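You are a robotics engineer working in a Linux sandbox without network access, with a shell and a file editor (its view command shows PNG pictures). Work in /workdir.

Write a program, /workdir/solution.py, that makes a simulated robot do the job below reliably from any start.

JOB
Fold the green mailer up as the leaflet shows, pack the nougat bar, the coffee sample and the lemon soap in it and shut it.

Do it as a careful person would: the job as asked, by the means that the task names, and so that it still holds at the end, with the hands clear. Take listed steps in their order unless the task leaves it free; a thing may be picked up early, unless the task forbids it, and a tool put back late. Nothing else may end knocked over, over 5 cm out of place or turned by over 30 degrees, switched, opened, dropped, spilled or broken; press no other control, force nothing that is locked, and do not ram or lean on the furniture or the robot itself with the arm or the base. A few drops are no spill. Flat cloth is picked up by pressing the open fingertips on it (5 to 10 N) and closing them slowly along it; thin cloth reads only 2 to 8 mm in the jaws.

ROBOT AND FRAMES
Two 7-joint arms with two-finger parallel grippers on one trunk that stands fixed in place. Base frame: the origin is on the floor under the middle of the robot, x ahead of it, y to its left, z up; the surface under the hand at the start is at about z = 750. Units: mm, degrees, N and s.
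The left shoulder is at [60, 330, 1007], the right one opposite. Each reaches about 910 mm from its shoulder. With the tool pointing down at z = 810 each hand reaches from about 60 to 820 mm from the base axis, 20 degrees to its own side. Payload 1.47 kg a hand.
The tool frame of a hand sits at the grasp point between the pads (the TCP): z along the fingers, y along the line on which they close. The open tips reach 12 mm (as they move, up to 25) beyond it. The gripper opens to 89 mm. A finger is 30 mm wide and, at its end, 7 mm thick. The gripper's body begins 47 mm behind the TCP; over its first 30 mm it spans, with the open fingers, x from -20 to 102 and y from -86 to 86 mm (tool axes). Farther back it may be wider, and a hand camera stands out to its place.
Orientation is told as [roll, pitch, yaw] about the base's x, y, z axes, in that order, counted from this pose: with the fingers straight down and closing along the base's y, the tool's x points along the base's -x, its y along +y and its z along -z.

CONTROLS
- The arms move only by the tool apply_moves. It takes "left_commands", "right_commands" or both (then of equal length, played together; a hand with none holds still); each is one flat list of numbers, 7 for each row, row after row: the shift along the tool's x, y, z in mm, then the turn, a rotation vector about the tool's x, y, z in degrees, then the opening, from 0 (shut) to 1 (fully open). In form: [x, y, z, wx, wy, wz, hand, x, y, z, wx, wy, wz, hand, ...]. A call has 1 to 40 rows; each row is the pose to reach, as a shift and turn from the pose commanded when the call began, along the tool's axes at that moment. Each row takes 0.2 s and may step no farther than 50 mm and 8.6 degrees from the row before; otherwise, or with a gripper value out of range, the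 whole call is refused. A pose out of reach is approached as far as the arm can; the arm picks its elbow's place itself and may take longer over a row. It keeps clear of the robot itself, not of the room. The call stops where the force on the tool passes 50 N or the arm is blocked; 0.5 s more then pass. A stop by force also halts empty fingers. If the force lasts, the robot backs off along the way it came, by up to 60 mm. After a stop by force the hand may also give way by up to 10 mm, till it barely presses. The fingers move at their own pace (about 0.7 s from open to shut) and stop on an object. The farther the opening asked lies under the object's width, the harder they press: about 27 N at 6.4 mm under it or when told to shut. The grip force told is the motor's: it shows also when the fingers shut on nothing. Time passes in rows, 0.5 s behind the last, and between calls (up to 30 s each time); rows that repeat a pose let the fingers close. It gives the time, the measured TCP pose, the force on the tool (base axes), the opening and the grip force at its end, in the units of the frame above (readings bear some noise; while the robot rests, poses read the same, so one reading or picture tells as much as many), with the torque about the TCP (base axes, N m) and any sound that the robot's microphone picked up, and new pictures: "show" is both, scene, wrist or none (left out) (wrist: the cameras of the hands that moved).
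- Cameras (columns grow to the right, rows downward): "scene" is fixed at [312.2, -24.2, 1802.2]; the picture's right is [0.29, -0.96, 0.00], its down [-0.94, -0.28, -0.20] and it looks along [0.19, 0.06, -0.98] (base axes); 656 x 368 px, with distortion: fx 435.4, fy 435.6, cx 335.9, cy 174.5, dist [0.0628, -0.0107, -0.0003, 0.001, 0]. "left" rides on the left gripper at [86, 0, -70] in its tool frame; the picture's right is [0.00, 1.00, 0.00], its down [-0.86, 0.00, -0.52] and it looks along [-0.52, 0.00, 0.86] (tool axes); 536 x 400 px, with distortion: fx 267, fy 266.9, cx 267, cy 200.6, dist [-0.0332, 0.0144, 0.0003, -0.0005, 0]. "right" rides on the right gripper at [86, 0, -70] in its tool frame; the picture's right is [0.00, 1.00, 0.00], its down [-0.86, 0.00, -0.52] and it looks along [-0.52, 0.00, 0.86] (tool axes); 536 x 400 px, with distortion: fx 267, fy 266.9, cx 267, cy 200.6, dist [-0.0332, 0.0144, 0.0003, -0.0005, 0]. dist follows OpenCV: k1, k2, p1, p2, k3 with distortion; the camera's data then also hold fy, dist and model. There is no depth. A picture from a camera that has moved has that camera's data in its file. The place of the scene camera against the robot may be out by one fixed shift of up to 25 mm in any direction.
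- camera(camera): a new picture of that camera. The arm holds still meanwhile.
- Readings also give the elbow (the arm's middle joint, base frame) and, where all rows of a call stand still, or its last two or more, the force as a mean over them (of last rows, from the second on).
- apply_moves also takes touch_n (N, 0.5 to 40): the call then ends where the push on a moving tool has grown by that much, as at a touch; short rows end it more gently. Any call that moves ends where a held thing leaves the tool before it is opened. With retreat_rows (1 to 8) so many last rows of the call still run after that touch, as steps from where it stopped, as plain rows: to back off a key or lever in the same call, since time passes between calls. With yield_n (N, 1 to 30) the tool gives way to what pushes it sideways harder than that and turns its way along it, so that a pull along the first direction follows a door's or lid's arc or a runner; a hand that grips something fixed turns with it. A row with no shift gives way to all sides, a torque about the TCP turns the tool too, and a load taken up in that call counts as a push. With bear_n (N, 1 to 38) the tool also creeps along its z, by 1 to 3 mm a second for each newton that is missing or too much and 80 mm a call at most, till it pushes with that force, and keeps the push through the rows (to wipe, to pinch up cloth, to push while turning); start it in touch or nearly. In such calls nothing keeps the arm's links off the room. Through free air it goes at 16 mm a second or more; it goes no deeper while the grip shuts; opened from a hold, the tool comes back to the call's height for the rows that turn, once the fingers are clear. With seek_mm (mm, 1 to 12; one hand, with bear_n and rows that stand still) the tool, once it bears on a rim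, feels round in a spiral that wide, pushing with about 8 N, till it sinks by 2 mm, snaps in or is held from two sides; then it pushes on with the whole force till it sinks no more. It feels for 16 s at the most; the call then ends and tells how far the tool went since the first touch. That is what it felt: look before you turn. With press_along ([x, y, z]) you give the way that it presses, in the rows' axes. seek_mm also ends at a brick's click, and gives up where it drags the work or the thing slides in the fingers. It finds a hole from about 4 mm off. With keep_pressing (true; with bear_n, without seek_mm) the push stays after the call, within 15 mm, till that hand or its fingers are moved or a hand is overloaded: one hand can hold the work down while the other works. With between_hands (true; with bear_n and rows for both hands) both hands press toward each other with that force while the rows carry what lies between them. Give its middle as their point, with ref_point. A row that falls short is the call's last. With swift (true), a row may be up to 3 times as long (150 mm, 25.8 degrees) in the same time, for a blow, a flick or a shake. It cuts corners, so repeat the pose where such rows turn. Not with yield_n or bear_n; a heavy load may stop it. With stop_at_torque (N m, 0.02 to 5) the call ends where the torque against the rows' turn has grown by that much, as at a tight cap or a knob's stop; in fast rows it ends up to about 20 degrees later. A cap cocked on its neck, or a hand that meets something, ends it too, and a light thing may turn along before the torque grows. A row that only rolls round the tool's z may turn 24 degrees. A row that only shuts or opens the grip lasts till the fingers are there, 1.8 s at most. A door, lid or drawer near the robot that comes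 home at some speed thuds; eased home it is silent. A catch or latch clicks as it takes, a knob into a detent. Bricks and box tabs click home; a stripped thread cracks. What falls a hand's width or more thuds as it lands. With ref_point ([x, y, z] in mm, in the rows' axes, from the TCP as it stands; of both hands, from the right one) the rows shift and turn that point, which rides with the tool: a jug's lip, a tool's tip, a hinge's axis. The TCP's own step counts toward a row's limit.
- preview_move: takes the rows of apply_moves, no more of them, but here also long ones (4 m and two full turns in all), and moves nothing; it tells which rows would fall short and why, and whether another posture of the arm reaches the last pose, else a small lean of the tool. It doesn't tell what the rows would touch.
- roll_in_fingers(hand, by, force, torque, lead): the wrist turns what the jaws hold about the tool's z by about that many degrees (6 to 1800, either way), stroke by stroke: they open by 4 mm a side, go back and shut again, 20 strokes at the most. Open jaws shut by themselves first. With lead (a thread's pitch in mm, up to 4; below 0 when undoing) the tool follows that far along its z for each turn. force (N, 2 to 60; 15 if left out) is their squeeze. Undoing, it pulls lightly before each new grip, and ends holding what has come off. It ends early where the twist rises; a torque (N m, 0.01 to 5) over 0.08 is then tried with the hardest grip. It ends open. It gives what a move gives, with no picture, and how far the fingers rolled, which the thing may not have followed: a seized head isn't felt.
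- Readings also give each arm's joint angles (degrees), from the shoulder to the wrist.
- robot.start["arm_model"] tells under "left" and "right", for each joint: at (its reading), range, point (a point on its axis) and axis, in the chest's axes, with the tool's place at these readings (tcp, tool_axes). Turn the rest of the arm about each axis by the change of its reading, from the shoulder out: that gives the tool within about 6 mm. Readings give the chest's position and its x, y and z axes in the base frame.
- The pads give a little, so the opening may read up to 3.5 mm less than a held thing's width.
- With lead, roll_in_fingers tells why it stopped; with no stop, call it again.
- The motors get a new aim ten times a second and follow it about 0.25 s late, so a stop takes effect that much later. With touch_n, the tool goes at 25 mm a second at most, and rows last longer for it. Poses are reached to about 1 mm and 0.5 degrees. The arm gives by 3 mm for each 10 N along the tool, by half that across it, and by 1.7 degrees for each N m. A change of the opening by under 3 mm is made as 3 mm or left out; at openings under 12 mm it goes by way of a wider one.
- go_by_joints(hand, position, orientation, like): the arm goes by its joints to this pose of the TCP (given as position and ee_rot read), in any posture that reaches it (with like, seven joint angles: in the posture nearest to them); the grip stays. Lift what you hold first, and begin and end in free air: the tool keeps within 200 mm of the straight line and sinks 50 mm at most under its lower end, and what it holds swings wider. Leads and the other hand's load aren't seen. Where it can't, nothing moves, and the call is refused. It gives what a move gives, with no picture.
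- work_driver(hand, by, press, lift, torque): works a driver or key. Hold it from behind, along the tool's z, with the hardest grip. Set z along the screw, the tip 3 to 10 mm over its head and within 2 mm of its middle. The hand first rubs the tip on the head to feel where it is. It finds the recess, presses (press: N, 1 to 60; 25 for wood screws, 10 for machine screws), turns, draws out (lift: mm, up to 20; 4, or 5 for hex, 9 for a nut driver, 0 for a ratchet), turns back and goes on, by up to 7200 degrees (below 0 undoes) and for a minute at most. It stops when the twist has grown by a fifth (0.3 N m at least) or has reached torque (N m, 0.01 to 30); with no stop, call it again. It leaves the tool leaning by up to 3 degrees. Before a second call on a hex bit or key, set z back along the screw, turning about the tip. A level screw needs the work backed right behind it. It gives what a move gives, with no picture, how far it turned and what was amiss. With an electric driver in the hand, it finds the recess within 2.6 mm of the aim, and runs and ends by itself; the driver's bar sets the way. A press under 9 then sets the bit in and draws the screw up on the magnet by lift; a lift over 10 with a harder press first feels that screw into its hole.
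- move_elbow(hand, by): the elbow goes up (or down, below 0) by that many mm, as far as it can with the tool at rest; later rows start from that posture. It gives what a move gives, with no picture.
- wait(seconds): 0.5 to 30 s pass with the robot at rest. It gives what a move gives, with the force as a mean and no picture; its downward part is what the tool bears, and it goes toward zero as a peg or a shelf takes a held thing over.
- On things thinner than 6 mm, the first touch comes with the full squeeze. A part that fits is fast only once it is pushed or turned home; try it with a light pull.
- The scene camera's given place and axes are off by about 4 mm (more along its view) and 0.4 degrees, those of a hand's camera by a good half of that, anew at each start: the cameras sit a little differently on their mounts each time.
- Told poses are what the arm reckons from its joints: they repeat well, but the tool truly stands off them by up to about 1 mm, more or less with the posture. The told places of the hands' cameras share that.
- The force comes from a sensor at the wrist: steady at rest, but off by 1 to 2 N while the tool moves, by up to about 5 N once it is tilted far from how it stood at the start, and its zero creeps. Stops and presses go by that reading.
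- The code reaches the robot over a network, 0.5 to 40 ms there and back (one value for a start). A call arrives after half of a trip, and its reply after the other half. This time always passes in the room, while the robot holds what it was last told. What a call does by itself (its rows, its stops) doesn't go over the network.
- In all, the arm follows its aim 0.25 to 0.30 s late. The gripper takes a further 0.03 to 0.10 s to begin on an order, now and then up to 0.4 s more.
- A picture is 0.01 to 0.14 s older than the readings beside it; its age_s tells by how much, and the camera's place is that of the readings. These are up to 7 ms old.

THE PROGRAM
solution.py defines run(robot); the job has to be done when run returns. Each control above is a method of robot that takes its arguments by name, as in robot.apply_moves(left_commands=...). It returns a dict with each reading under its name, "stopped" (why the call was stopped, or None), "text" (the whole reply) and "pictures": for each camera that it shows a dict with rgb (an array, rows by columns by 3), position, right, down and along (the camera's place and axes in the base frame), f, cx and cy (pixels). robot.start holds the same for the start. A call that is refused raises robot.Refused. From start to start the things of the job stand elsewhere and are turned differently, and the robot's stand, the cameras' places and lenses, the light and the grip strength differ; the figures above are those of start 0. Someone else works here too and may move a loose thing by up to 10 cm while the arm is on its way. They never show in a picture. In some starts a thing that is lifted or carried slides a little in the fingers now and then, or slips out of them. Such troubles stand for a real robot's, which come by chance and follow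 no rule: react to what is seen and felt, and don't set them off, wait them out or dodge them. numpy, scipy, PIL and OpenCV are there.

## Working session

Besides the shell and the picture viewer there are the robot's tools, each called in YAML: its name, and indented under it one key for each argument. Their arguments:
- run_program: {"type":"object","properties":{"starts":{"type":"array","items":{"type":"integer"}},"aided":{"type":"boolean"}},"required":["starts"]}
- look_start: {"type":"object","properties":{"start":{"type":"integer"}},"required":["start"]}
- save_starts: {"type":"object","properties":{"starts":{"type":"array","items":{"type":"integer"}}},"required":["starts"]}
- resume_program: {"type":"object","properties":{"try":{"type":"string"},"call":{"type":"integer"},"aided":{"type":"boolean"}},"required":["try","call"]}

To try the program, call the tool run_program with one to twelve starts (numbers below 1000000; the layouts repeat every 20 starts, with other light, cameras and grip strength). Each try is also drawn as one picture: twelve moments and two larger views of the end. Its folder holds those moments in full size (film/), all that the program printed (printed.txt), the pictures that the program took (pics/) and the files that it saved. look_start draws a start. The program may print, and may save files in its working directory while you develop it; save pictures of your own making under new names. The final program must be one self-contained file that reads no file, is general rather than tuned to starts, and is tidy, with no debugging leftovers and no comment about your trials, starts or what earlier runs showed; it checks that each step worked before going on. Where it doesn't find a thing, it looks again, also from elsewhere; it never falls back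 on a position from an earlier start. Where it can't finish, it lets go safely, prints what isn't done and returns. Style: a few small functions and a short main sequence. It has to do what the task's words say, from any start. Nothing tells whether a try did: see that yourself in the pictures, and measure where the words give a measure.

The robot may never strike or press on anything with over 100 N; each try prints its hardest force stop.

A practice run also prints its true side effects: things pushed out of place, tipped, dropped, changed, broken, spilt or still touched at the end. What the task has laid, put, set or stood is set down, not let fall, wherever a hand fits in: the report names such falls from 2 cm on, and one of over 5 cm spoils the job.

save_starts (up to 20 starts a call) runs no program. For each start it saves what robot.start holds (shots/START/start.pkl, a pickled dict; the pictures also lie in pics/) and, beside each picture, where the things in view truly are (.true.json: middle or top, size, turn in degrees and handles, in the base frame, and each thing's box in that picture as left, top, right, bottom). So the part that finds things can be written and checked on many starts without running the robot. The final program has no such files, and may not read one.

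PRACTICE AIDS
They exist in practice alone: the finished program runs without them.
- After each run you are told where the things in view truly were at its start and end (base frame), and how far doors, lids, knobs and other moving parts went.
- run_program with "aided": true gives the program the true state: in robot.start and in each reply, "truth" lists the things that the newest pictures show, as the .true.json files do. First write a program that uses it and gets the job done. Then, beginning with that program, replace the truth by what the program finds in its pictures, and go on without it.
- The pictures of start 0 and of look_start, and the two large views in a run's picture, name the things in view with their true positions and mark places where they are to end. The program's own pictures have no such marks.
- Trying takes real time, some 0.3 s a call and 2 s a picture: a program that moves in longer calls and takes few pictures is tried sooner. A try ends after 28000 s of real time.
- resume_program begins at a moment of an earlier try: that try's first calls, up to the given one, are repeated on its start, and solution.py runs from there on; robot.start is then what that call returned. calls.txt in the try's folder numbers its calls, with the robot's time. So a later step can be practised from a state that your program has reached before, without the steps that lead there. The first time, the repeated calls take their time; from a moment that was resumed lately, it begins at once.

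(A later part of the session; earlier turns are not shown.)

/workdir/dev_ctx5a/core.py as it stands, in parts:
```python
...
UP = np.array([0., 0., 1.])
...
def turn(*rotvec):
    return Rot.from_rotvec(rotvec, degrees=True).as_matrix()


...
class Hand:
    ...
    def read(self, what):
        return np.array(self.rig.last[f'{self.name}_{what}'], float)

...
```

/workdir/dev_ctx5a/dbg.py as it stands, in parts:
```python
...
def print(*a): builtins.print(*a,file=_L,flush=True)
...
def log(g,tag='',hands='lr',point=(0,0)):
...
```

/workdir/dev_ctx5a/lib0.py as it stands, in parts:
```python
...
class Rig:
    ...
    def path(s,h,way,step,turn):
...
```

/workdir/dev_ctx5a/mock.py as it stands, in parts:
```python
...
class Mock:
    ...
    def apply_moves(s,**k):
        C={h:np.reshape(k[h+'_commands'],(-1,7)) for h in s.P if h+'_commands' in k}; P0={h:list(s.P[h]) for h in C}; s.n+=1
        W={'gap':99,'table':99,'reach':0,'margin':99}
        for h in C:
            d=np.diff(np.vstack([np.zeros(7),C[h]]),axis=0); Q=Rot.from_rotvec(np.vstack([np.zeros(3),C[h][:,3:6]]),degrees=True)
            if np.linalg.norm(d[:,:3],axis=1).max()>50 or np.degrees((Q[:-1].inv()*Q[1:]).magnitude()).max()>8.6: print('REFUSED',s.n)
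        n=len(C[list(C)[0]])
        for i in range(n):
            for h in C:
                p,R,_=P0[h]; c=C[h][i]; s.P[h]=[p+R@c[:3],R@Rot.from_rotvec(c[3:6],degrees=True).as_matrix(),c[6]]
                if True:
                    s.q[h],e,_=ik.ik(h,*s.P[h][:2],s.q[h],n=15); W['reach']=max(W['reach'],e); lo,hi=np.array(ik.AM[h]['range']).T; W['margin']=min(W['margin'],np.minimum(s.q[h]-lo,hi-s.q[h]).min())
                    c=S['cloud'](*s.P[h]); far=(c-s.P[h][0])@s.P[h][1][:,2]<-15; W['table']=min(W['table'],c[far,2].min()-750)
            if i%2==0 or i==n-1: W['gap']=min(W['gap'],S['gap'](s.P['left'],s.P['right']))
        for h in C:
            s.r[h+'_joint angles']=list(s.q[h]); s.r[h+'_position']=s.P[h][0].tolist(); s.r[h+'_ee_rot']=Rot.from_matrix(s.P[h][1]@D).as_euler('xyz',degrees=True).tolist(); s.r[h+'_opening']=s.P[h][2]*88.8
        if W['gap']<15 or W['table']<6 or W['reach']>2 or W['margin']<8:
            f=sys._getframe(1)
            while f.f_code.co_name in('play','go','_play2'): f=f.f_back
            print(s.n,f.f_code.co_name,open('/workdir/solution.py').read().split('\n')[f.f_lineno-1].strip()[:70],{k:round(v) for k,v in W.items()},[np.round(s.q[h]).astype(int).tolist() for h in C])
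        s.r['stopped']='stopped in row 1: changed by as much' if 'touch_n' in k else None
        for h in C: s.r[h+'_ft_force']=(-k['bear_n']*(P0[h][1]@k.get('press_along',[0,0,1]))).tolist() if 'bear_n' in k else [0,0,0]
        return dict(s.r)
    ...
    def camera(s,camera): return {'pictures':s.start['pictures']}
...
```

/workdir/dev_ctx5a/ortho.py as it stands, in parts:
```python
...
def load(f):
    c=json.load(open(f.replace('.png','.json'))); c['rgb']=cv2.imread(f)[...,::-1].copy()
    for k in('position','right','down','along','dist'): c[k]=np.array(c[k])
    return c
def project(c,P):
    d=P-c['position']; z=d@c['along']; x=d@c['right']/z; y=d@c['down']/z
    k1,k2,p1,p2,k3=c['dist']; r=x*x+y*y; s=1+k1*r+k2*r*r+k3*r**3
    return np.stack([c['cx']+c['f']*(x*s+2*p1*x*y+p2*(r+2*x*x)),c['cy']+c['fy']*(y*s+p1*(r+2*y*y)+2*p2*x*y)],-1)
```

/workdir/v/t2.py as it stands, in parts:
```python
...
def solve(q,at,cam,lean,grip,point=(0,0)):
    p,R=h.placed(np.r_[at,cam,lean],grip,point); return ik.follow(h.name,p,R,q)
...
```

View /workdir/v/a.png

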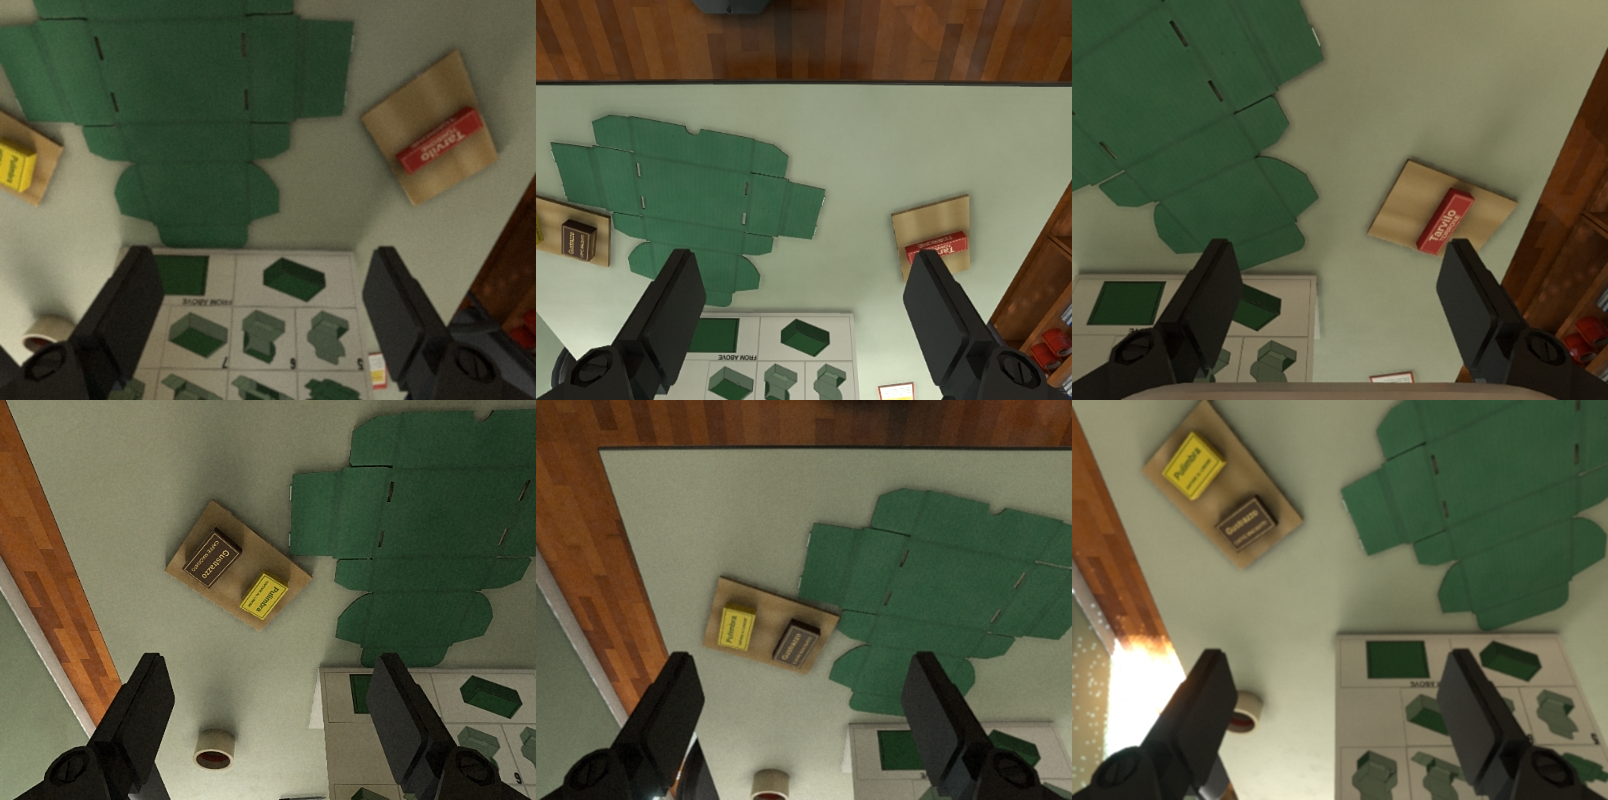

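```bash
cd /workdir && ls runs/046*/pics runs/051*/pics runs/039*/pics runs/032*/pics | tr '\n' ' ' | cut -c1-1500; python3 - <<'E'
import cv2,numpy as np,glob,json
a=cv2.imread('shots/2/pics/000_right.png')[30:170,260:440]
b=cv2.imread('shots/11/pics/000_left.png')[100:240,130:310]
f=sorted(glob.glob('runs/051*/pics/*left.png'))[-1]; g=sorted(glob.glob('runs/046*/pics/*right.png'))[-1]
z=lambda i:cv2.resize(i,(720,560),interpolation=cv2.INTER_NEAREST)
cv2.imwrite('v/a.png',np.vstack([np.hstack([z(a),z(b)]),np.hstack([cv2.resize(cv2.imread(x),(720,537)) for x in(f,g)])]))
for n in range(20):
    t=json.load(open(f'shots/{n}/pics/000_left.true.json'));t=t if isinstance(t,list) else t['things']
    print([x['foot_top_z'][0] for x in t if x['name']=='green mailer'],end='')
E
```

```text
runs/032_start19/pics: 057_scene.json 057_scene.png 072_scene.json 072_scene.png 096_left.json 096_left.png 097_right.json 097_right.png  runs/046_start19/pics: 157_left.json 157_left.png 158_right.json 158_right.png 159_scene.json 159_scene.png  runs/051_start19/pics: 172_scene.json 172_scene.png 173_left.json 173_left.png 203_left.json 203_left.png 204_right.json 204_right.png 205_scene.json 205_scene.png 
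[750.0][750.0][750.0][750.0][750.0][750.0][750.0][750.0][750.0][750.0][750.0][750.0][750.0][750.0][750.0][750.0][750.0][750.0][750.0][750.0]ls: cannot access 'runs/039*/pics': No such file or directory
```

View /workdir/v/a.png

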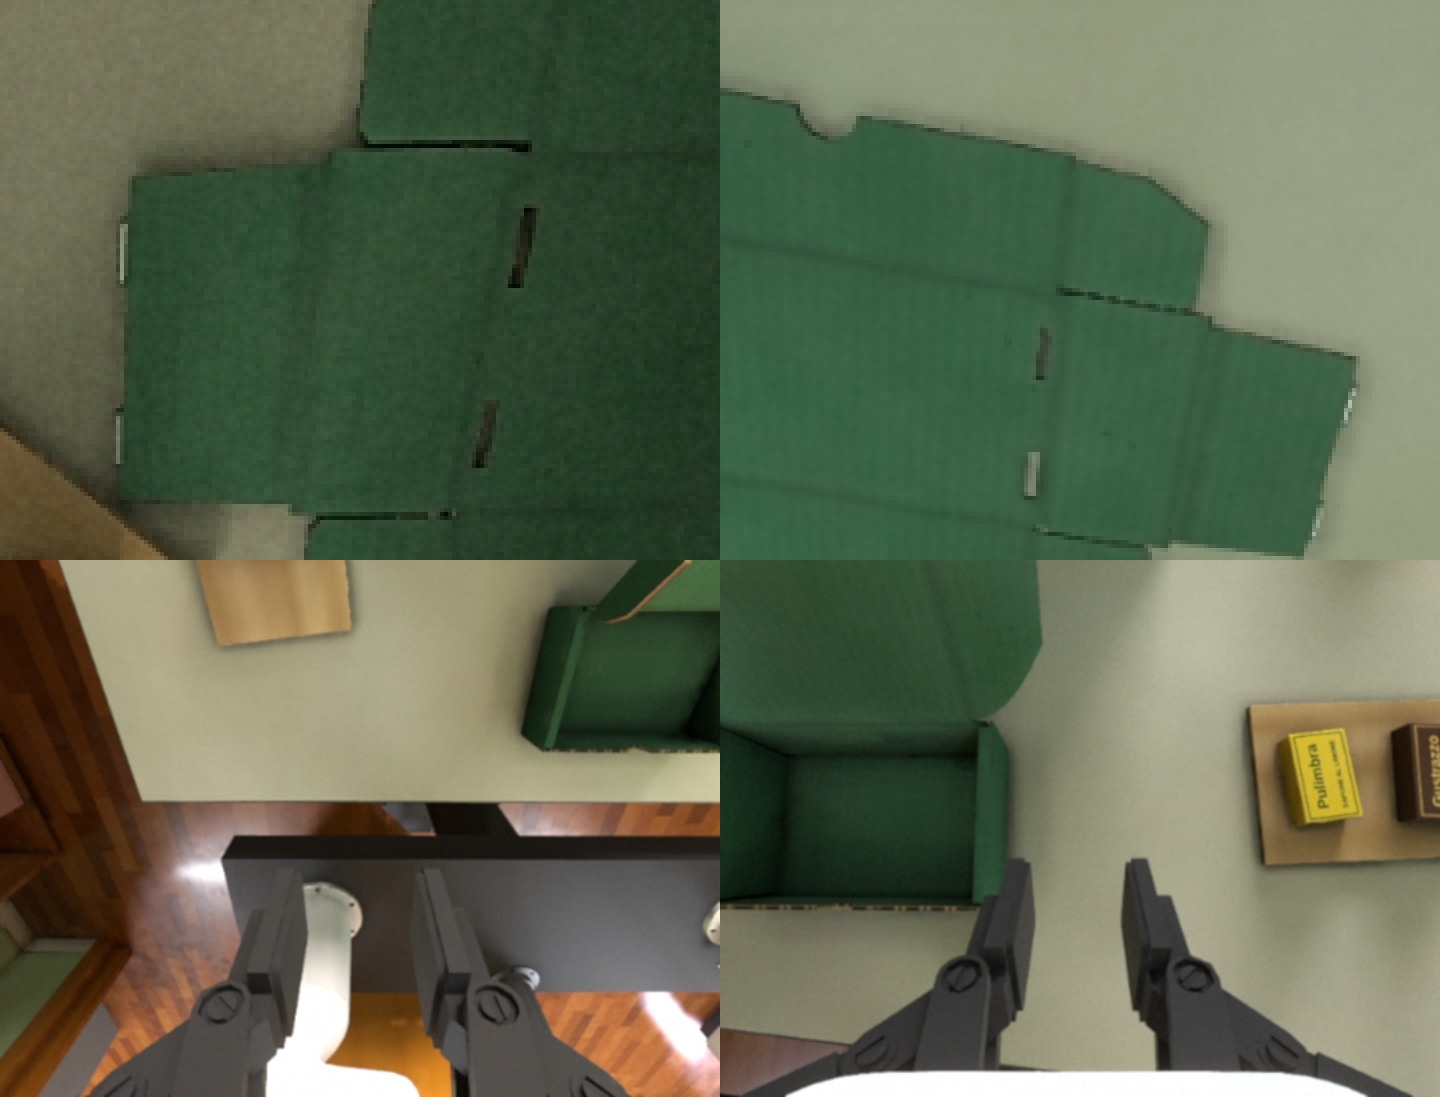

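```bash
cd /workdir && cat > dev/T.py <<'E'
import json,glob,sys,cv2,pickle,numpy as np
np.set_printoptions(suppress=True,precision=2,linewidth=200)
def truth(n):
    T={}
    for f in glob.glob(f'/workdir/shots/{n}/pics/*.true.json'):
        t=json.load(open(f))
        for x in (t if isinstance(t,list) else t['things']): T[x['name']]=x
    return T
def start(n): return pickle.load(open(f'/workdir/shots/{n}/start.pkl','rb'))
def load(f):
    c=json.load(open(f.replace('.png','.json'))); c['rgb']=cv2.imread(f)[...,::-1].copy(); return c
E
python3 - <<'E'
exec(open('/workdir/dev/T.py').read()); sys.path.insert(0,'dev'); import ortho
print({k:(v if k!='rgb' else v.shape) for k,v in start(0)['pictures']['left'].items()})
S={}
for n in range(20):
    T=truth(n); m=T['green mailer']
    for cam in('left','right','scene'):
        c=ortho.load(f'shots/{n}/pics/000_{cam}.png'); t=json.load(open(f'shots/{n}/pics/000_{cam}.true.json')); t=t if isinstance(t,list) else t['things']
        seen={x['name'] for x in t if 'box' in x}
        def col(t,us,vs,z):
            a=np.radians(t['yaw']); U,V=np.meshgrid(us,vs); P=np.stack([t['centre'][0]+U*np.cos(a)-V*np.sin(a),t['centre'][1]+U*np.sin(a)+V*np.cos(a),z+0*U],-1)
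            p=ortho.project(c,P).astype(np.float32); h,w=c['rgb'].shape[:2]
            ok=(p[...,0]>0)&(p[...,0]<w-1)&(p[...,1]>0)&(p[...,1]<(h-1 if cam=='scene' else 235))
            x=cv2.remap(c['rgb'],p[...,0],p[...,1],cv2.INTER_NEAREST)[ok].astype(float)+1
            if len(x)<.5*ok.size: return None
            x=np.median(x,0); return np.array([np.log(x[1]/x[0]),np.log(x[1]/x[2]),np.log(x[1])])
        tab=col(m,np.r_[-200:-160:5,160:200:5],np.r_[-100:-70:5],750)
        if tab is None or cam=='scene': continue
        S.setdefault('table',[]).append(tab)
        for k,z in (('green mailer',753),('nougat bar',776),('coffee sample',776),('lemon soap',776),('left sample board',758),('right sample board',758)):
            if k in seen:
                s=T[k]['size']; x=col(T[k],np.linspace(-.47,.47,20)*s[0],np.linspace(-.47,.47,20)*s[1],z)
                if x is not None: S.setdefault(k,[]).append(x-tab)
for k,v in S.items(): v=np.array(v); print(f'{k:20s}',len(v),*np.percentile(v,[0,10,50,90,100],axis=0).T)
E
```

```text
{'position': array([ 342.9,  173.3, 1120.5]), 'right': array([0., 1., 0.]), 'down': array([ 0.86, -0.  ,  0.52]), 'along': array([ 0.52, -0.  , -0.86]), 'f': 267.0, 'cx': 267.0, 'cy': 200.6, 'fy': 266.9, 'dist': array([-0.03,  0.01,  0.  , -0.  ,  0.  ]), 'model': 'radial', 'age_s': 0.133, 'rgb': (400, 536, 3)}
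table                31 [-0.19 -0.03  0.    0.04  0.08] [0.16 0.19 0.24 0.3  0.37] [4.61 4.74 4.93 5.05 5.14]
green mailer         31 [0.46 0.46 0.48 0.49 0.5 ] [0.15 0.16 0.19 0.21 0.22] [-0.74 -0.7  -0.55 -0.46 -0.39]
nougat bar           11 [-1.1  -0.98 -0.73 -0.67 -0.64] [-0.07  0.01  0.06  0.11  0.14] [-1.18 -0.94 -0.7  -0.51 -0.45]
coffee sample        16 [-0.33 -0.3  -0.25 -0.19 -0.17] [0.08 0.1  0.18 0.3  0.37] [-1.03 -1.01 -0.68 -0.55 -0.51]
lemon soap           16 [-0.13 -0.13 -0.11 -0.1  -0.1 ] [0.68 0.73 0.89 1.07 1.12] [0.08 0.12 0.15 0.27 0.33]
right sample board   10 [-0.22 -0.22 -0.21 -0.19 -0.17] [0.17 0.25 0.29 0.36 0.38] [-0.6  -0.49 -0.35 -0.29 -0.15]
left sample board    1 [-0.25 -0.25 -0.25 -0.25 -0.25] [0.19 0.19 0.19 0.19 0.19] [-0.01 -0.01 -0.01 -0.01 -0.01]
```

```bash
cd /workdir && cat > dev/see.py <<'E'


def panel_table():
    """The flat blank: name -> (parent, a point of its crease, the way out over the crease, outline), in u and v."""
    def both(half): return half + [(-u, v) for u, v in half[::-1]]
    table = {'base': (None, None, None, both([(93, -59), (93, 59)])),
             'front': ('base', (0, -59), (0, -1), both([(90, -115), (90, -59)])),
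             'back': ('base', (0, 59), (0, 1), both([(90, 59), (90, 117)])),
             'lid': ('back', (0, 117), (0, 1), both([(81, 117), (81, 232.6)])),
             'tuck': ('lid', (0, 232.6), (0, 1), both([(75, 232.6), (75, 262), (70, 276), (56, 282)]))}
    ear = [(90, 61), (142, 61), (142, 99), (120, 112), (90, 115)]
    flaps = {'front ear': ('front', 90, [(u, -v) for u, v in ear]), 'back ear': ('back', 90, ear),
             'outer': ('base', 93.2, [(93.2, -57), (151.4, -57), (151.4, 57), (93.2, 57)]),
             'top': ('{} outer', 151.4, [(151.4, -57), (158, -55), (158, 55), (151.4, 57)]),
             'inner': ('{} top', 158, [(158, -55), (211.5, -53), (211.5, 53), (158, 55)]),
             'wing': ('lid', 81, [(81, 120), (95, 125), (106, 134), (117, 149), (129, 168), (129, 206), (81, 225)])}
    for side, s in (('left', -1), ('right', 1)):
        for name, (parent, crease, outline) in flaps.items():
            table[f'{side} {name}'] = parent.format(side), (s * crease, 0), (s, 0), [(s * u, v) for u, v in outline]
    return table


def rim(outline, spacing=5):
    """Points along an outline, each with its neighbour a little farther on, on the card's two faces."""
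    corners = np.array(outline, float)
    points = np.array([(a + k * (b - a), a + (k + .01) * (b - a)) for a, b in zip(corners, np.roll(corners, -1, 0))
                       for k in np.linspace(0, 1, 2 + int(np.linalg.norm(b - a) / spacing))[:-1]])
    return np.array([np.dstack([points, np.full(points.shape[:2], z)]) for z in (-1.5, 1.5)]).transpose(1, 0, 2, 3)


PANELS = panel_table()
RIMS = [rim(panel[3]) for panel in PANELS.values()]
PANEL_OF = np.concatenate([[i] * len(r) for i, r in enumerate(RIMS)])


def mailer(shape):
    """The rims of all panels in the base frame, for a shape: x, y, heading and the creases' angles by panel."""
    frames = {'base': (turn(0, 0, shape['heading'] - 90), np.array([shape['x'], shape['y'], TABLE + 1.5]))}
    for name, (parent, point, out, _) in PANELS.items():
        if parent:
            (R, t), Q = frames[parent], turn(*np.array([out[1], -out[0], 0]) * shape.get(name, 0))
            frames[name] = R @ Q, t + R @ (np.eye(3) - Q) @ [*point, 0]
    return np.concatenate([points @ R.T + t for points, (R, t) in zip(RIMS, frames.values())])


class View:
    """A picture and its camera. Tints are logarithms against the table's: green over red, green over blue, green."""

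    def __init__(self, name, picture):
        self.name, self.camera, self.rgb = name, picture, np.float32(picture['rgb'])
        r, g, b = cv2.split(np.log(cv2.GaussianBlur(self.rgb, (0, 0), .8) + 4))
        tints = np.dstack([g - r, g - b, g])
        pale = (abs(g - r - .03) < .13) & (abs(g - b - .26) < .16) & (g > 4.2)
        green, yellow, light = cv2.split(tints - (np.median(tints[pale], 0) if pale.any() else np.float32([.03, .26, 4.9])))
        self.masks = {'card': green > .25, 'ground': (green < .2) & (light > -.9),
                      'table': (abs(green) < .12) & (abs(yellow) < .17) & (light > -.9),
                      'warm': (green < -.1) & (yellow - green > .25),
                      'lemon soap': (yellow > .65) & (green > -.3) & (light > -.5),
                      'nougat bar': (green < -.6) & (yellow < .35),
                      'coffee sample': (green < -.15) & (green > -.7) & (light < -.75)}

    def project(self, points, mount):
        """Pixels of points in the base frame; mount is the camera's own error: a shift and a turn."""
        c = self.camera
        q = (points - c['position']) @ (turn(*mount[3:]) @ [c['right'], c['down'], c['along']]).T - mount[:3]
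        x, y = np.moveaxis(q[..., :2] / np.maximum(q[..., 2:], 1), -1, 0).clip(-2, 2)
        (k1, k2, p1, p2, k3), r = c['dist'], x * x + y * y
        s = 1 + r * (k1 + r * (k2 + r * k3))
        return np.stack([c['cx'] + c['f'] * (x * s + 2 * p1 * x * y + p2 * (r + 2 * x * x)),
                         c['cy'] + c['fy'] * (y * s + 2 * p2 * x * y + p1 * (r + 2 * y * y))], -1)


def sample(image, pixels):
    return cv2.remap(np.float32(image), np.float32(pixels), None, cv2.INTER_LINEAR)


def match_edges(view, mount, rims, reach):
    """Pairs the model's silhouette with edges of the card nearby: rim point, face, normal and the pixel found."""
    pixels = view.project(rims, mount)
    covered, middles = np.zeros(view.rgb.shape[:2], np.uint8), []
    for i in range(len(RIMS)):
        own = pixels[PANEL_OF == i, :, 0].reshape(-1, 2)
        cv2.fillConvexPoly(covered, cv2.convexHull(np.int32(own * 8)), 1, shift=3)
        middles.append(own.mean(0))
    normal = (pixels[:, 0, 1] - pixels[:, 0, 0])[:, ::-1] * [1, -1]
    normal *= np.sign(((pixels[:, :, 0].mean(1) - np.array(middles)[PANEL_OF]) * normal).sum(1, keepdims=True))
    normal /= np.linalg.norm(normal, axis=1, keepdims=True) + 1e-12
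    face = (pixels[:, :, 0] * normal[:, None]).sum(2).argmax(1)
    steps = np.arange(-reach - 3, reach + 3.1, .5)
    lines = pixels[np.arange(len(face)), face, 0][:, None] + steps[:, None] * normal[:, None]
    clear = sample(covered, lines)[:, (steps >= 1.5) & (steps <= 5)].max(1) < .5
    colours, card, ground = (sample(image, lines) for image in (view.rgb, view.masks['card'], view.masks['ground']))
    contrast = np.linalg.norm(colours[:, 7:-5] - colours[:, 5:-7], axis=2)
    fits = (card[:, :-12] > .5) & (ground[:, 12:] > .5) & clear[:, None]
    best = (contrast * fits / (1 + (steps[6:-6] / reach) ** 2)).argmax(1)
    weights = (contrast * (abs(np.arange(contrast.shape[1]) - best[:, None]) <= 2)) ** 2 + 1e-9
    found = (lines[:, 6:-6] * weights[..., None]).sum(1) / weights.sum(1)[:, None]
    good = np.flatnonzero(fits.any(1))
    return good, face[good], normal[good], found[good]


def fit(views, shape, spreads, mounts, reaches=(14, 9, 6, 4, 3)):
    """Refines the entries of shape and mounts that spreads names, each expected within its spread.

    Returns the new values, how far each may be off, and the count of matched edge points.
    """
    prior = {**shape, **mounts}
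    sizes = np.cumsum([np.size(s) for s in spreads.values()])

    def values(x):
        return {**prior, **{k: prior.get(k, 0) + (s * part if np.ndim(s) else s * part[0])
                            for (k, s), part in zip(spreads.items(), np.split(x, sizes))}}

    def misfits(x):
        now = values(x)
        rims = mailer(now)[:, :, 0]
        return np.concatenate([((v.project(rims[i, face], now[v.name]) - found) * normal).sum(1)
                               for v, (i, face, normal, found) in zip(views, pairs)])

    x = np.zeros(sizes[-1])
    for reach in reaches:
        pairs = [match_edges(v, values(x)[v.name], mailer(values(x)), reach) for v in views]
        e = misfits(x)
        J = np.array([misfits(x + 1e-3 * d) - e for d in np.eye(len(x))]).T * 1e3
        step = np.zeros(len(x))
        for scale in np.geomspace(reach, max(.8, reach / 4), 5):
            weight = .25 / (1 + ((e + J @ step) / scale) ** 2) ** 2
            H = J.T @ (weight[:, None] * J) + np.eye(len(x))
            step = -np.linalg.solve(H, J.T @ (weight * e) + x)
        x += step
    doubt = dict(zip(spreads, (s * d.max() for s, d in zip(spreads.values(), np.split(np.sqrt(np.diag(np.linalg.inv(H))), sizes)))))
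    return values(x), doubt, int((abs(e + J @ step) < 1.5).sum())


CELL = 3
GRID = np.stack(np.meshgrid(np.arange(60, 900, CELL), np.arange(-750, 800, CELL), indexing='ij'), -1)


def plan(view, mount, kind, height=0):
    """A mask of the picture, laid out on the grid of the table."""
    return sample(view.masks[kind], view.project(np.dstack([GRID, np.full(GRID.shape[:2], TABLE + height)]), mount))


def search_blank(views, mounts):
    """The place and heading at which the flat blank's outline suits the pictures best."""
    seen = sum(plan(v, mounts[v.name], 'card') - plan(v, mounts[v.name], 'ground') for v in views).clip(-1, 1)
    best = []
    for heading in range(-180, 180, 4):
        rims, stencil = mailer(dict(x=0, y=0, heading=heading)), np.zeros((211, 211), np.float32)
        for i in range(len(RIMS)):
            cv2.fillPoly(stencil, [np.int32(rims[PANEL_OF == i, 0, 0, 1::-1] / CELL + 105.5)], 1)
        score = cv2.filter2D(seen, -1, 2 * stencil - cv2.dilate(stencil, np.ones((13, 13))), borderType=cv2.BORDER_CONSTANT)
        best.append((score.max() / stencil.sum(), heading, *GRID.reshape(-1, 2)[score.argmax()]))
    score, heading, x, y = max(best)
    return dict(x=float(x), y=float(y), heading=float(heading)), score
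E
cat > dev/S.py <<'E'
for f in ('T','core'): exec(open(f'/workdir/dev/{f}.py').read())
TABLE=750.
exec(open('/workdir/dev/see.py').read())
Z={k:np.zeros(6) for k in('left','right','scene')}
MS=np.array([2,2,2.5,.2,.2,.2])
def exact(T):
    "pose from all pivots and axes"
    P=[];Q=[]
    m=T['green mailer']
    return np.array([*m['centre'][:2],(m['yaw']+90+180)%360-180])
def draw(v,s,scale=1):
    im=cv2.resize(np.uint8(v.rgb[...,::-1]),None,fx=scale,fy=scale); r=mailer(s); p=v.project(r,s.get(v.name,Z['left']))
    for i in range(len(RIMS)): cv2.polylines(im,[np.int32(((p[PANEL_OF==i,1,0]+.5)*scale-.5)*8)],True,(0,160,255),1,cv2.LINE_AA,3)
    for q in match_edges(v,s.get(v.name,Z['left']),r,3)[3]: cv2.circle(im,np.int32((q+.5)*scale),1,(255,0,255),-1)
    return im
E
cat > dev/t1.py <<'E'
exec(open('/workdir/dev/S.py').read()); import time
out=[]
for n in range(20):
    t=time.time(); V=[View(k,p) for k,p in start(n)['pictures'].items()]; tr=exact(truth(n))
    s,sc=search_blank(V,Z); o=f'{n:2d} {sc:.2f}'
    W=[v for v in V if v.name!='scene']
    for vs in ([W[0]],[W[1]],W):
        r,d,c=fit(vs,s,dict(x=10,y=10,heading=4,**{v.name:MS for v in vs}),Z); o+=f' | {np.array([r["x"],r["y"],r["heading"]])-tr} {c}'
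    print(o,f'{time.time()-t:.1f}s'); out.append((W,r))
pickle.dump([r for _,r in out],open('/workdir/v/fit0.pkl','wb'))
# mean picture of the blank
U,Vv=np.meshgrid(np.arange(-225,225,.4),np.arange(295,-130,-.4)); acc=0; w=0
for W,r in out:
    for v in W:
        P=np.dstack([U,Vv,U*0+3])@turn(0,0,r['heading']-90).T+[r['x'],r['y'],750]; p=v.project(P,r[v.name])
        c=v.camera; ok=sample(v.masks['card']|v.masks['table'],p)>.3; ok=cv2.morphologyEx(np.uint8(ok),cv2.MORPH_CLOSE,np.ones((15,15)))/(np.linalg.norm(P-c['position'],axis=2)/400)**4
        acc=acc+sample(v.rgb,p)*ok[...,None]; w=w+ok
im=np.uint8(np.clip(acc/(w[...,None]+1e-6)*1.4,0,255))[...,::-1].copy()
for n,p in PANELS.items(): cv2.polylines(im,[np.int32([((u+225)/.4*8,(295-v)/.4*8) for u,v in p[3]])],True,(0,0,255),1,cv2.LINE_AA,3)
cv2.imwrite('/workdir/v/a.png',im); np.save('/workdir/v/mean.npy',acc/(w[...,None]+1e-6))
E
python3 dev/t1.py
```

```text
 0 1.23 | [-4.17 -2.15  0.08] 228 | [-3.16  3.21 -0.18] 236 | [-3.97  0.15 -0.03] 468 2.4s
 1 1.22 | [ 0.7  -3.29 -0.09] 227 | [ 0.49  1.29 -0.48] 187 | [ 0.95 -1.03 -0.29] 419 2.0s
 2 1.20 | [ 1.82 -2.21  0.12] 224 | [-2.39  3.5  -0.47] 245 | [ 0.1   0.5  -0.14] 463 2.0s
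 3 1.21 | [-4.07 -1.84  0.68] 253 | [2.62 1.19 0.72] 313 | [-0.86 -0.7   0.65] 564 1.8s
 4 1.21 | [ 0.83 -0.78 -0.14] 182 | [-4.6  -0.03 -0.4 ] 325 | [-1.78 -0.36 -0.26] 508 2.2s
 5 1.24 | [-0.62 -2.61 -0.29] 248 | [-0.86  2.56 -0.38] 297 | [-0.78 -0.2  -0.35] 546 2.3s
 6 1.23 | [-1.2  -3.87  0.59] 222 | [-1.04  3.74  0.32] 234 | [-0.83 -0.06  0.43] 458 2.2s
 7 1.21 | [-1.91 -3.17  0.57] 211 | [-1.65  1.18  0.35] 310 | [-1.69 -1.18  0.43] 520 2.3s
 8 1.18 | [-1.19 -3.2   0.38] 211 | [ 0.81  1.26 -0.18] 237 | [ 0.42 -0.86  0.  ] 444 2.1s
 9 1.25 | [ 1.91 -4.43  0.31] 215 | [0.76 8.53 0.01] 308 | [1.29 1.94 0.09] 525 2.0s
10 1.19 | [-3.79 -7.24 -0.35] 193 | [ 1.17  0.14 -0.62] 280 | [-1.23 -4.02 -0.57] 461 2.0s
11 1.22 | [-1.64 -3.6   0.3 ] 245 | [-2.43  2.96 -0.19] 285 | [-2.27 -1.03  0.13] 520 1.9s
12 1.19 | [-6.12 -5.05  0.86] 167 | [-2.09  1.48  0.04] 320 | [-3.72 -2.26  0.31] 485 1.9s
13 1.27 | [-0.49 -5.1   0.45] 202 | [-5.53  3.78 -0.05] 170 | [-2.92 -0.57  0.32] 358 1.6s
14 1.21 | [ 1.96 -4.38 -0.22] 157 | [-1.08  6.38 -0.2 ] 294 | [ 0.26  0.9  -0.23] 453 2.0s
15 1.20 | [-2.73  0.11  0.59] 143 | [2.89 1.8  0.66] 178 | [0.26 1.14 0.59] 319 2.4s
16 1.21 | [-2.15 -5.24  0.07] 203 | [ 0.96 -0.95 -0.24] 232 | [-0.22 -3.23 -0.14] 437 2.3s
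17 1.26 | [ 0.39 -7.32 -0.54] 315 | [-0.64  1.56 -0.53] 292 | [-0.59 -3.14 -0.5 ] 607 2.2s
18 1.22 | [-1.26 -3.55 -0.18] 265 | [-1.83  3.16 -0.09] 278 | [-1.69 -0.31 -0.13] 546 2.3s
19 1.12 | [-2.37 -4.71  0.47] 203 | [-2.85  3.58  0.16] 215 | [-2.57 -0.56  0.3 ] 419 1.7s
```

View /workdir/v/a.png

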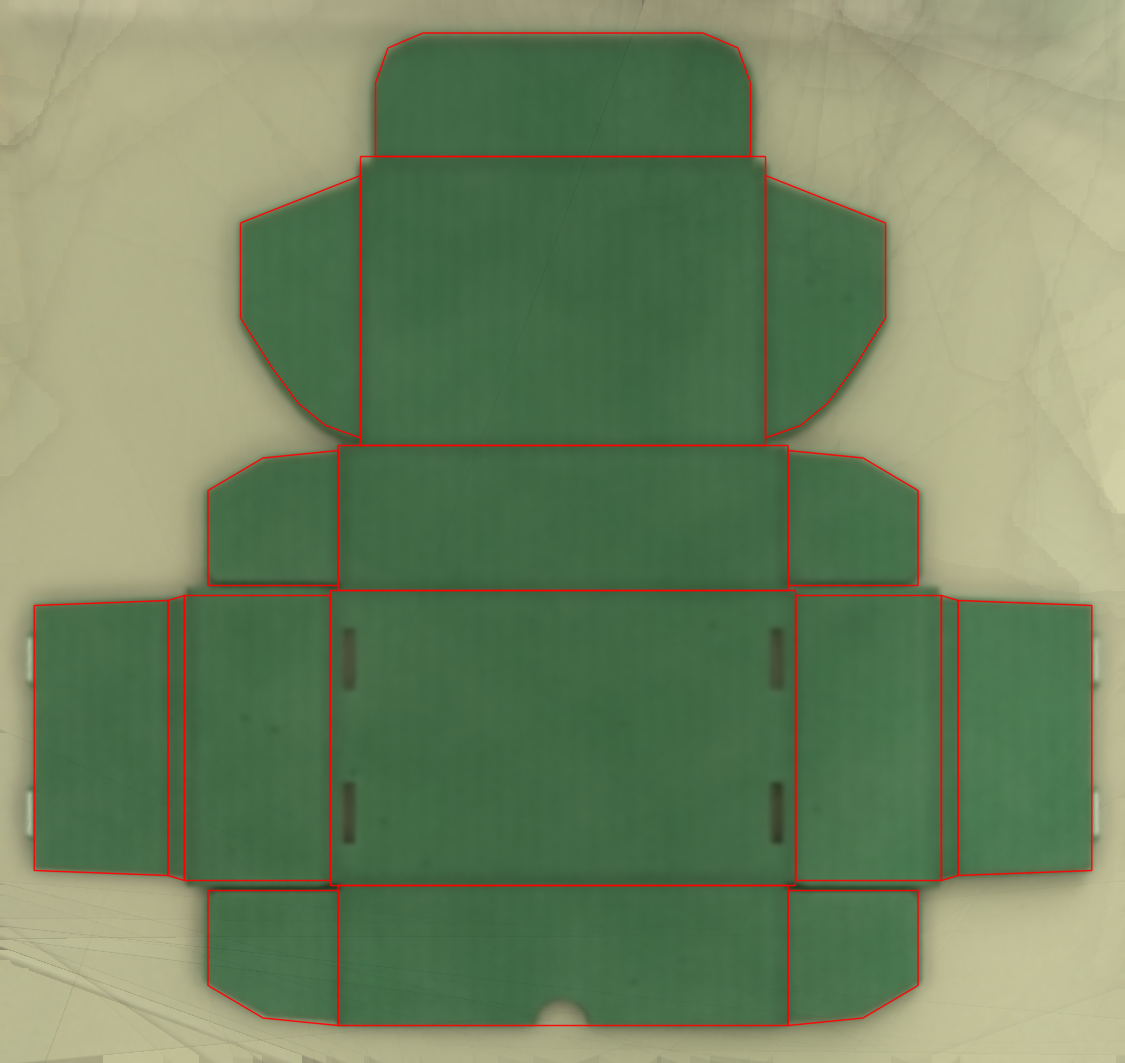

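```bash
cd /workdir && cat > dev/t2.py <<'E'
exec(open('/workdir/dev/S.py').read())
A={}; ALL=np.concatenate(RIMS)
for n in range(20):
    tr=exact(truth(n)); s=dict(x=tr[0],y=tr[1],heading=tr[2])
    for k in('left','right'):
        v=View(k,start(n)['pictures'][k]); r,d,c=fit([v],s,dict(x=10,y=10,heading=4),Z)
        print(np.round(np.array([r['x'],r['y']])-tr[:2],1),end='\n' if k=='right' and n%4==3 else '')
        R=mailer(r); i,f,nm,fo=match_edges(v,Z[k],R,4); P=R[i,f,0]; T=R[i,f,1]-P; N=np.cross(T,UP); N/=np.linalg.norm(N,axis=1)[:,None]
        p=v.project(P,Z[k]); g=((v.project(P+N,Z[k])-p)*nm).sum(1); e=((fo-p)*nm).sum(1)/abs(g)
        for a,b,ff in zip(i,e,f): A.setdefault(a,[]).append((b,ff))
names=list(PANELS); last=None; seg={}
for i in sorted(A):
    t=ALL[i,0,1,:2]-ALL[i,0,0,:2]; key=(names[PANEL_OF[i]],round(np.degrees(np.arctan2(t[1],t[0]))))
    seg.setdefault(key,[]).append((ALL[i,0,0,:2],np.array(A[i])))
for k,l in seg.items():
    e=np.vstack([x[1] for x in l])
    if len(e)>20 and 'left' not in k[0]: print(k,l[0][0],l[-1][0],'top %.1f bottom %.1f'%tuple(np.median(e[e[:,1]==f,0]) if (e[:,1]==f).sum()>5 else np.nan for f in(1,0)),' '.join('%.1f'%np.median(x[1][:,0]) for x in l[::max(1,len(l)//8)]))
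E
python3 dev/t2.py
```

```text
[-0.6  2. ][-2.7 -0.4][0.6 0.9][ 1.  -2.6][-2.   2.9][ 2.1 -0.9][3.5 0.9][-3.7 -1. ]
[-4.8 -1.3][ 2.1 -0.3][-1.4  1.2][ 0.3 -1.4][-1.3  3.4][-1.4 -3.5][-0.8  1.1][-0.3 -1.1]
[2.  1.1][-1.4 -2.7][0.9 7.8][ 2.3 -4. ][ 1.  -0.3][-2.3 -5.7][-1.6  2. ][-0.8 -2.9]
[-1.2  2. ][-6.1 -4.4][-6.4  3.3][ 0.9 -3.6][-1.1  6.5][ 2.3 -4.4][3.9 0.5][-0.9  3.2]
[ 1.5 -1.5][ 0.6 -3.7][-2.3 -2.4][ 0.9 -6.2][-1.2  2.9][-0.9 -2.3][-0.7  4.7][-3.4 -5.3]
('front', 0) [ -90. -115.] [  85.14 -115.  ] top 1.4 bottom 1.1 0.0 1.4 1.3 1.2 -0.9 0.5 1.4 1.2 1.4 1.3
('back', -90) [-90. 117.] [-90. 117.] top 0.8 bottom nan 0.4
('lid', 90) [ 81. 117.] [ 81.   227.78] top 3.4 bottom -0.8 4.1 1.8
('lid', 180) [ 81.  232.6] [-76.09 232.6 ] top 0.4 bottom nan -1.2 4.5 3.1
('lid', -90) [-81.  232.6] [-81.   222.97] top 0.8 bottom -0.2 -0.6 1.0 2.8
('tuck', 90) [ 75.  232.6] [ 75.  257.1] top 3.8 bottom 0.0 4.0 3.1 1.5 1.5 1.3 1.6
('tuck', 110) [ 75. 262.] [ 71.67 271.33] top 3.4 bottom 0.6 1.6 2.5 2.1
('tuck', 157) [ 70. 276.] [ 59.5 280.5] top 1.8 bottom nan 0.8 2.3 2.0 1.7
('tuck', 180) [ 56. 282.] [-51.13 282.  ] top 1.4 bottom nan 0.8 1.6 1.2 1.7 1.5 1.4 1.5 1.5 1.4 1.6 1.4 1.5
('tuck', -157) [-56. 282.] [-66.5 277.5] top 1.9 bottom nan 1.3 2.2 2.3 1.7
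('tuck', -110) [-70. 276.] [-73.33 266.67] top 1.2 bottom nan 0.0 1.2 1.6
('tuck', -90) [-75. 262.] [-75.  237.5] top 3.8 bottom 0.3 0.9 1.0 1.1 1.1 1.1 1.1
('right front ear', -90) [142. -61.] [142.   -94.25] top 3.7 bottom 0.2 -0.1 0.5 0.6 0.4 0.5 0.6 0.5 0.3
('right front ear', -149) [142. -99.] [ 123.67 -109.83] top 1.6 bottom -0.6 -0.4 -0.1 -0.1 -0.2 -0.5 -0.5
('right front ear', -174) [ 120. -112.] [  94.29 -114.57] top 0.1 bottom -0.2 -0.8 0.2 0.1 0.1 -0.0 -0.3 -0.4
('right back ear', 90) [142.  61.] [142.    94.25] top 3.2 bottom 0.6 1.1 0.7 0.9 1.0 1.1 1.2 1.2 1.4
('right back ear', 149) [142.  99.] [123.67 109.83] top 0.7 bottom -0.9 0.7 0.8 0.7 0.7 0.6 0.2
('right back ear', 174) [120. 112.] [ 94.29 114.57] top 0.4 bottom 1.2 0.3 0.7 0.5 0.5 0.5 0.2 0.2
('right outer', 0) [141.7 -57. ] [146.55 -57.  ] top 2.5 bottom 3.0 2.4 3.0
('right outer', 180) [151.4  57. ] [141.7  57. ] top 3.1 bottom nan 0.0 3.4 3.7
('right top', 17) [151.4 -57. ] [154.7 -56. ] top 1.8 bottom -0.1 0.1 0.3
('right top', 163) [158.  55.] [154.7  56. ] top 1.0 bottom nan 1.2 0.4
('right inner', 2) [158. -55.] [206.64 -53.18] top 0.9 bottom 0.8 1.0 0.9 0.9 0.9 1.0 0.8 0.8 0.7 0.6 0.5 0.3
('right inner', 90) [211.5 -53. ] [211.5   48.18] top 1.6 bottom 0.2 -0.3 0.6 0.4 0.6 0.2 0.2 0.3 0.6 0.8 1.1 1.1
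('right inner', 178) [211.5  53. ] [162.86  54.82] top 0.8 bottom 0.1 0.1 0.3 0.5 0.5 0.7 0.8 0.8 0.8 0.9 0.9 0.9
('right wing', 39) [ 95. 125.] [102.33 131.  ] top 2.3 bottom 0.8 0.8 1.4 1.4
('right wing', 54) [106. 134.] [114.25 145.25] top 3.1 bottom 0.7 1.2 1.8 1.9 1.9
('right wing', 58) [117. 149.] [126.6 164.2] top 3.2 bottom 0.6 1.7 1.9 1.6 1.3 1.3
('right wing', 90) [129. 168.] [129.   201.25] top 3.0 bottom -0.0 0.2 0.6 0.7 0.8 0.6 0.4 0.9 0.6
('right wing', 158) [129. 206.] [ 85.36 223.27] top 1.0 bottom nan 0.5 1.3 1.2 1.2 1.2 1.1 1.0 0.9 0.7 0.5 0.2
```

```bash
cd /workdir && python3 - <<'E'
s=open('dev/see.py').read()
s=s.replace("[(93.2, -57), (151.4, -57), (151.4, 57), (93.2, 57)]","[(93.2, -59.5), (151.4, -59.5), (151.4, 59.5), (93.2, 59.5)]").replace("[(151.4, -57), (158, -55), (158, 55), (151.4, 57)]","[(151.4, -55), (158, -55), (158, 55), (151.4, 55)]")
s=s.replace("[(81, 120), (95, 125), (106, 134), (117, 149), (129, 168)","[(81, 119.5), (95, 124), (107, 134), (118, 149), (129, 167)")
s=s.replace("turn(*mount[3:])","turn(*mount[3:6])").replace("* normal).sum(1)\n                               for","* normal).sum(1) + now[v.name][6]\n                               for")
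open('dev/see.py','w').write(s)
s=open('dev/S.py').read()
s=s.replace("np.zeros(6)","np.zeros(7)").replace(".2,.2,.2])",".2,.2,.2,1])")
open('dev/S.py','w').write(s)
E
cat > dev/t3.py <<'E'
exec(open('/workdir/dev/S.py').read())
E={'left':[],'right':[]}; A={}; ALL=np.concatenate(RIMS)
for n in range(20):
    tr=exact(truth(n)); s=dict(x=tr[0],y=tr[1],heading=tr[2])
    for k in E:
        v=View(k,start(n)['pictures'][k]); r,d,c=fit([v],s,{'x':10,'y':10,'heading':4,k:MS},Z)
        E[k].append(np.r_[np.array([r['x'],r['y'],r['heading']])-tr,r[k]])
        R=mailer(r); i,f,nm,fo=match_edges(v,r[k],R,4); p=v.project(R[i,f,0],r[k]); e=((fo-p)*nm).sum(1)
        for a,b,ff in zip(i,e,f): A.setdefault(a,[]).append((b,ff))
for k in E: print(k,np.mean(E[k],0),'\n     ',np.std(E[k],0))
names=list(PANELS); seg={}
for i in sorted(A):
    t=ALL[i,0,1,:2]-ALL[i,0,0,:2]; key=(names[PANEL_OF[i]],round(np.degrees(np.arctan2(t[1],t[0]))))
    seg.setdefault(key,[]).append(np.array(A[i]))
for k,l in seg.items():
    e=np.vstack(l)
    if len(e)>100 and 'left' not in k[0]: print(k,'top %.1f bottom %.1f'%tuple(np.median(e[e[:,1]==f,0]) if (e[:,1]==f).sum()>5 else np.nan for f in(1,0)),end='; ')
cv2.imwrite('/workdir/v/a.png',draw(v,r,3)[:800])
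E
python3 dev/t3.py
```

```text
left [-0.68  1.68 -0.11 -0.07 -0.57  1.56  0.05 -0.08 -0.05  0.54] 
      [2.   1.94 0.36 0.08 0.58 1.47 0.05 0.04 0.02 0.11]
right [-1.04 -2.38  0.18  0.1  -0.24  0.73 -0.    0.05  0.03  0.53] 
      [2.19 1.78 0.36 0.07 0.43 1.15 0.04 0.04 0.03 0.16]
('front', 0) top 0.7 bottom 0.7; ('tuck', 90) top 1.0 bottom 0.9; ('tuck', 157) top 0.6 bottom nan; ('tuck', 180) top 0.4 bottom nan; ('tuck', -157) top 0.5 bottom nan; ('tuck', -110) top 0.7 bottom 1.1; ('tuck', -90) top 0.9 bottom 0.9; ('right front ear', -90) top 1.5 bottom 0.8; ('right front ear', -149) top -0.1 bottom -0.2; ('right front ear', -174) top -0.5 bottom -0.4; ('right back ear', 90) top 1.1 bottom 0.9; ('right back ear', 149) top 0.4 bottom 0.4; ('right back ear', 174) top 0.2 bottom 0.3; ('right inner', 2) top -0.0 bottom 0.4; ('right inner', 90) top 0.8 bottom 0.5; ('right inner', 178) top 0.6 bottom 0.6; ('right wing', 40) top 0.5 bottom 0.4; ('right wing', 54) top 0.7 bottom 0.4; ('right wing', 59) top 0.6 bottom 0.4; ('right wing', 90) top 0.5 bottom 0.6; ('right wing', 158) top 0.4 bottom nan; 
```

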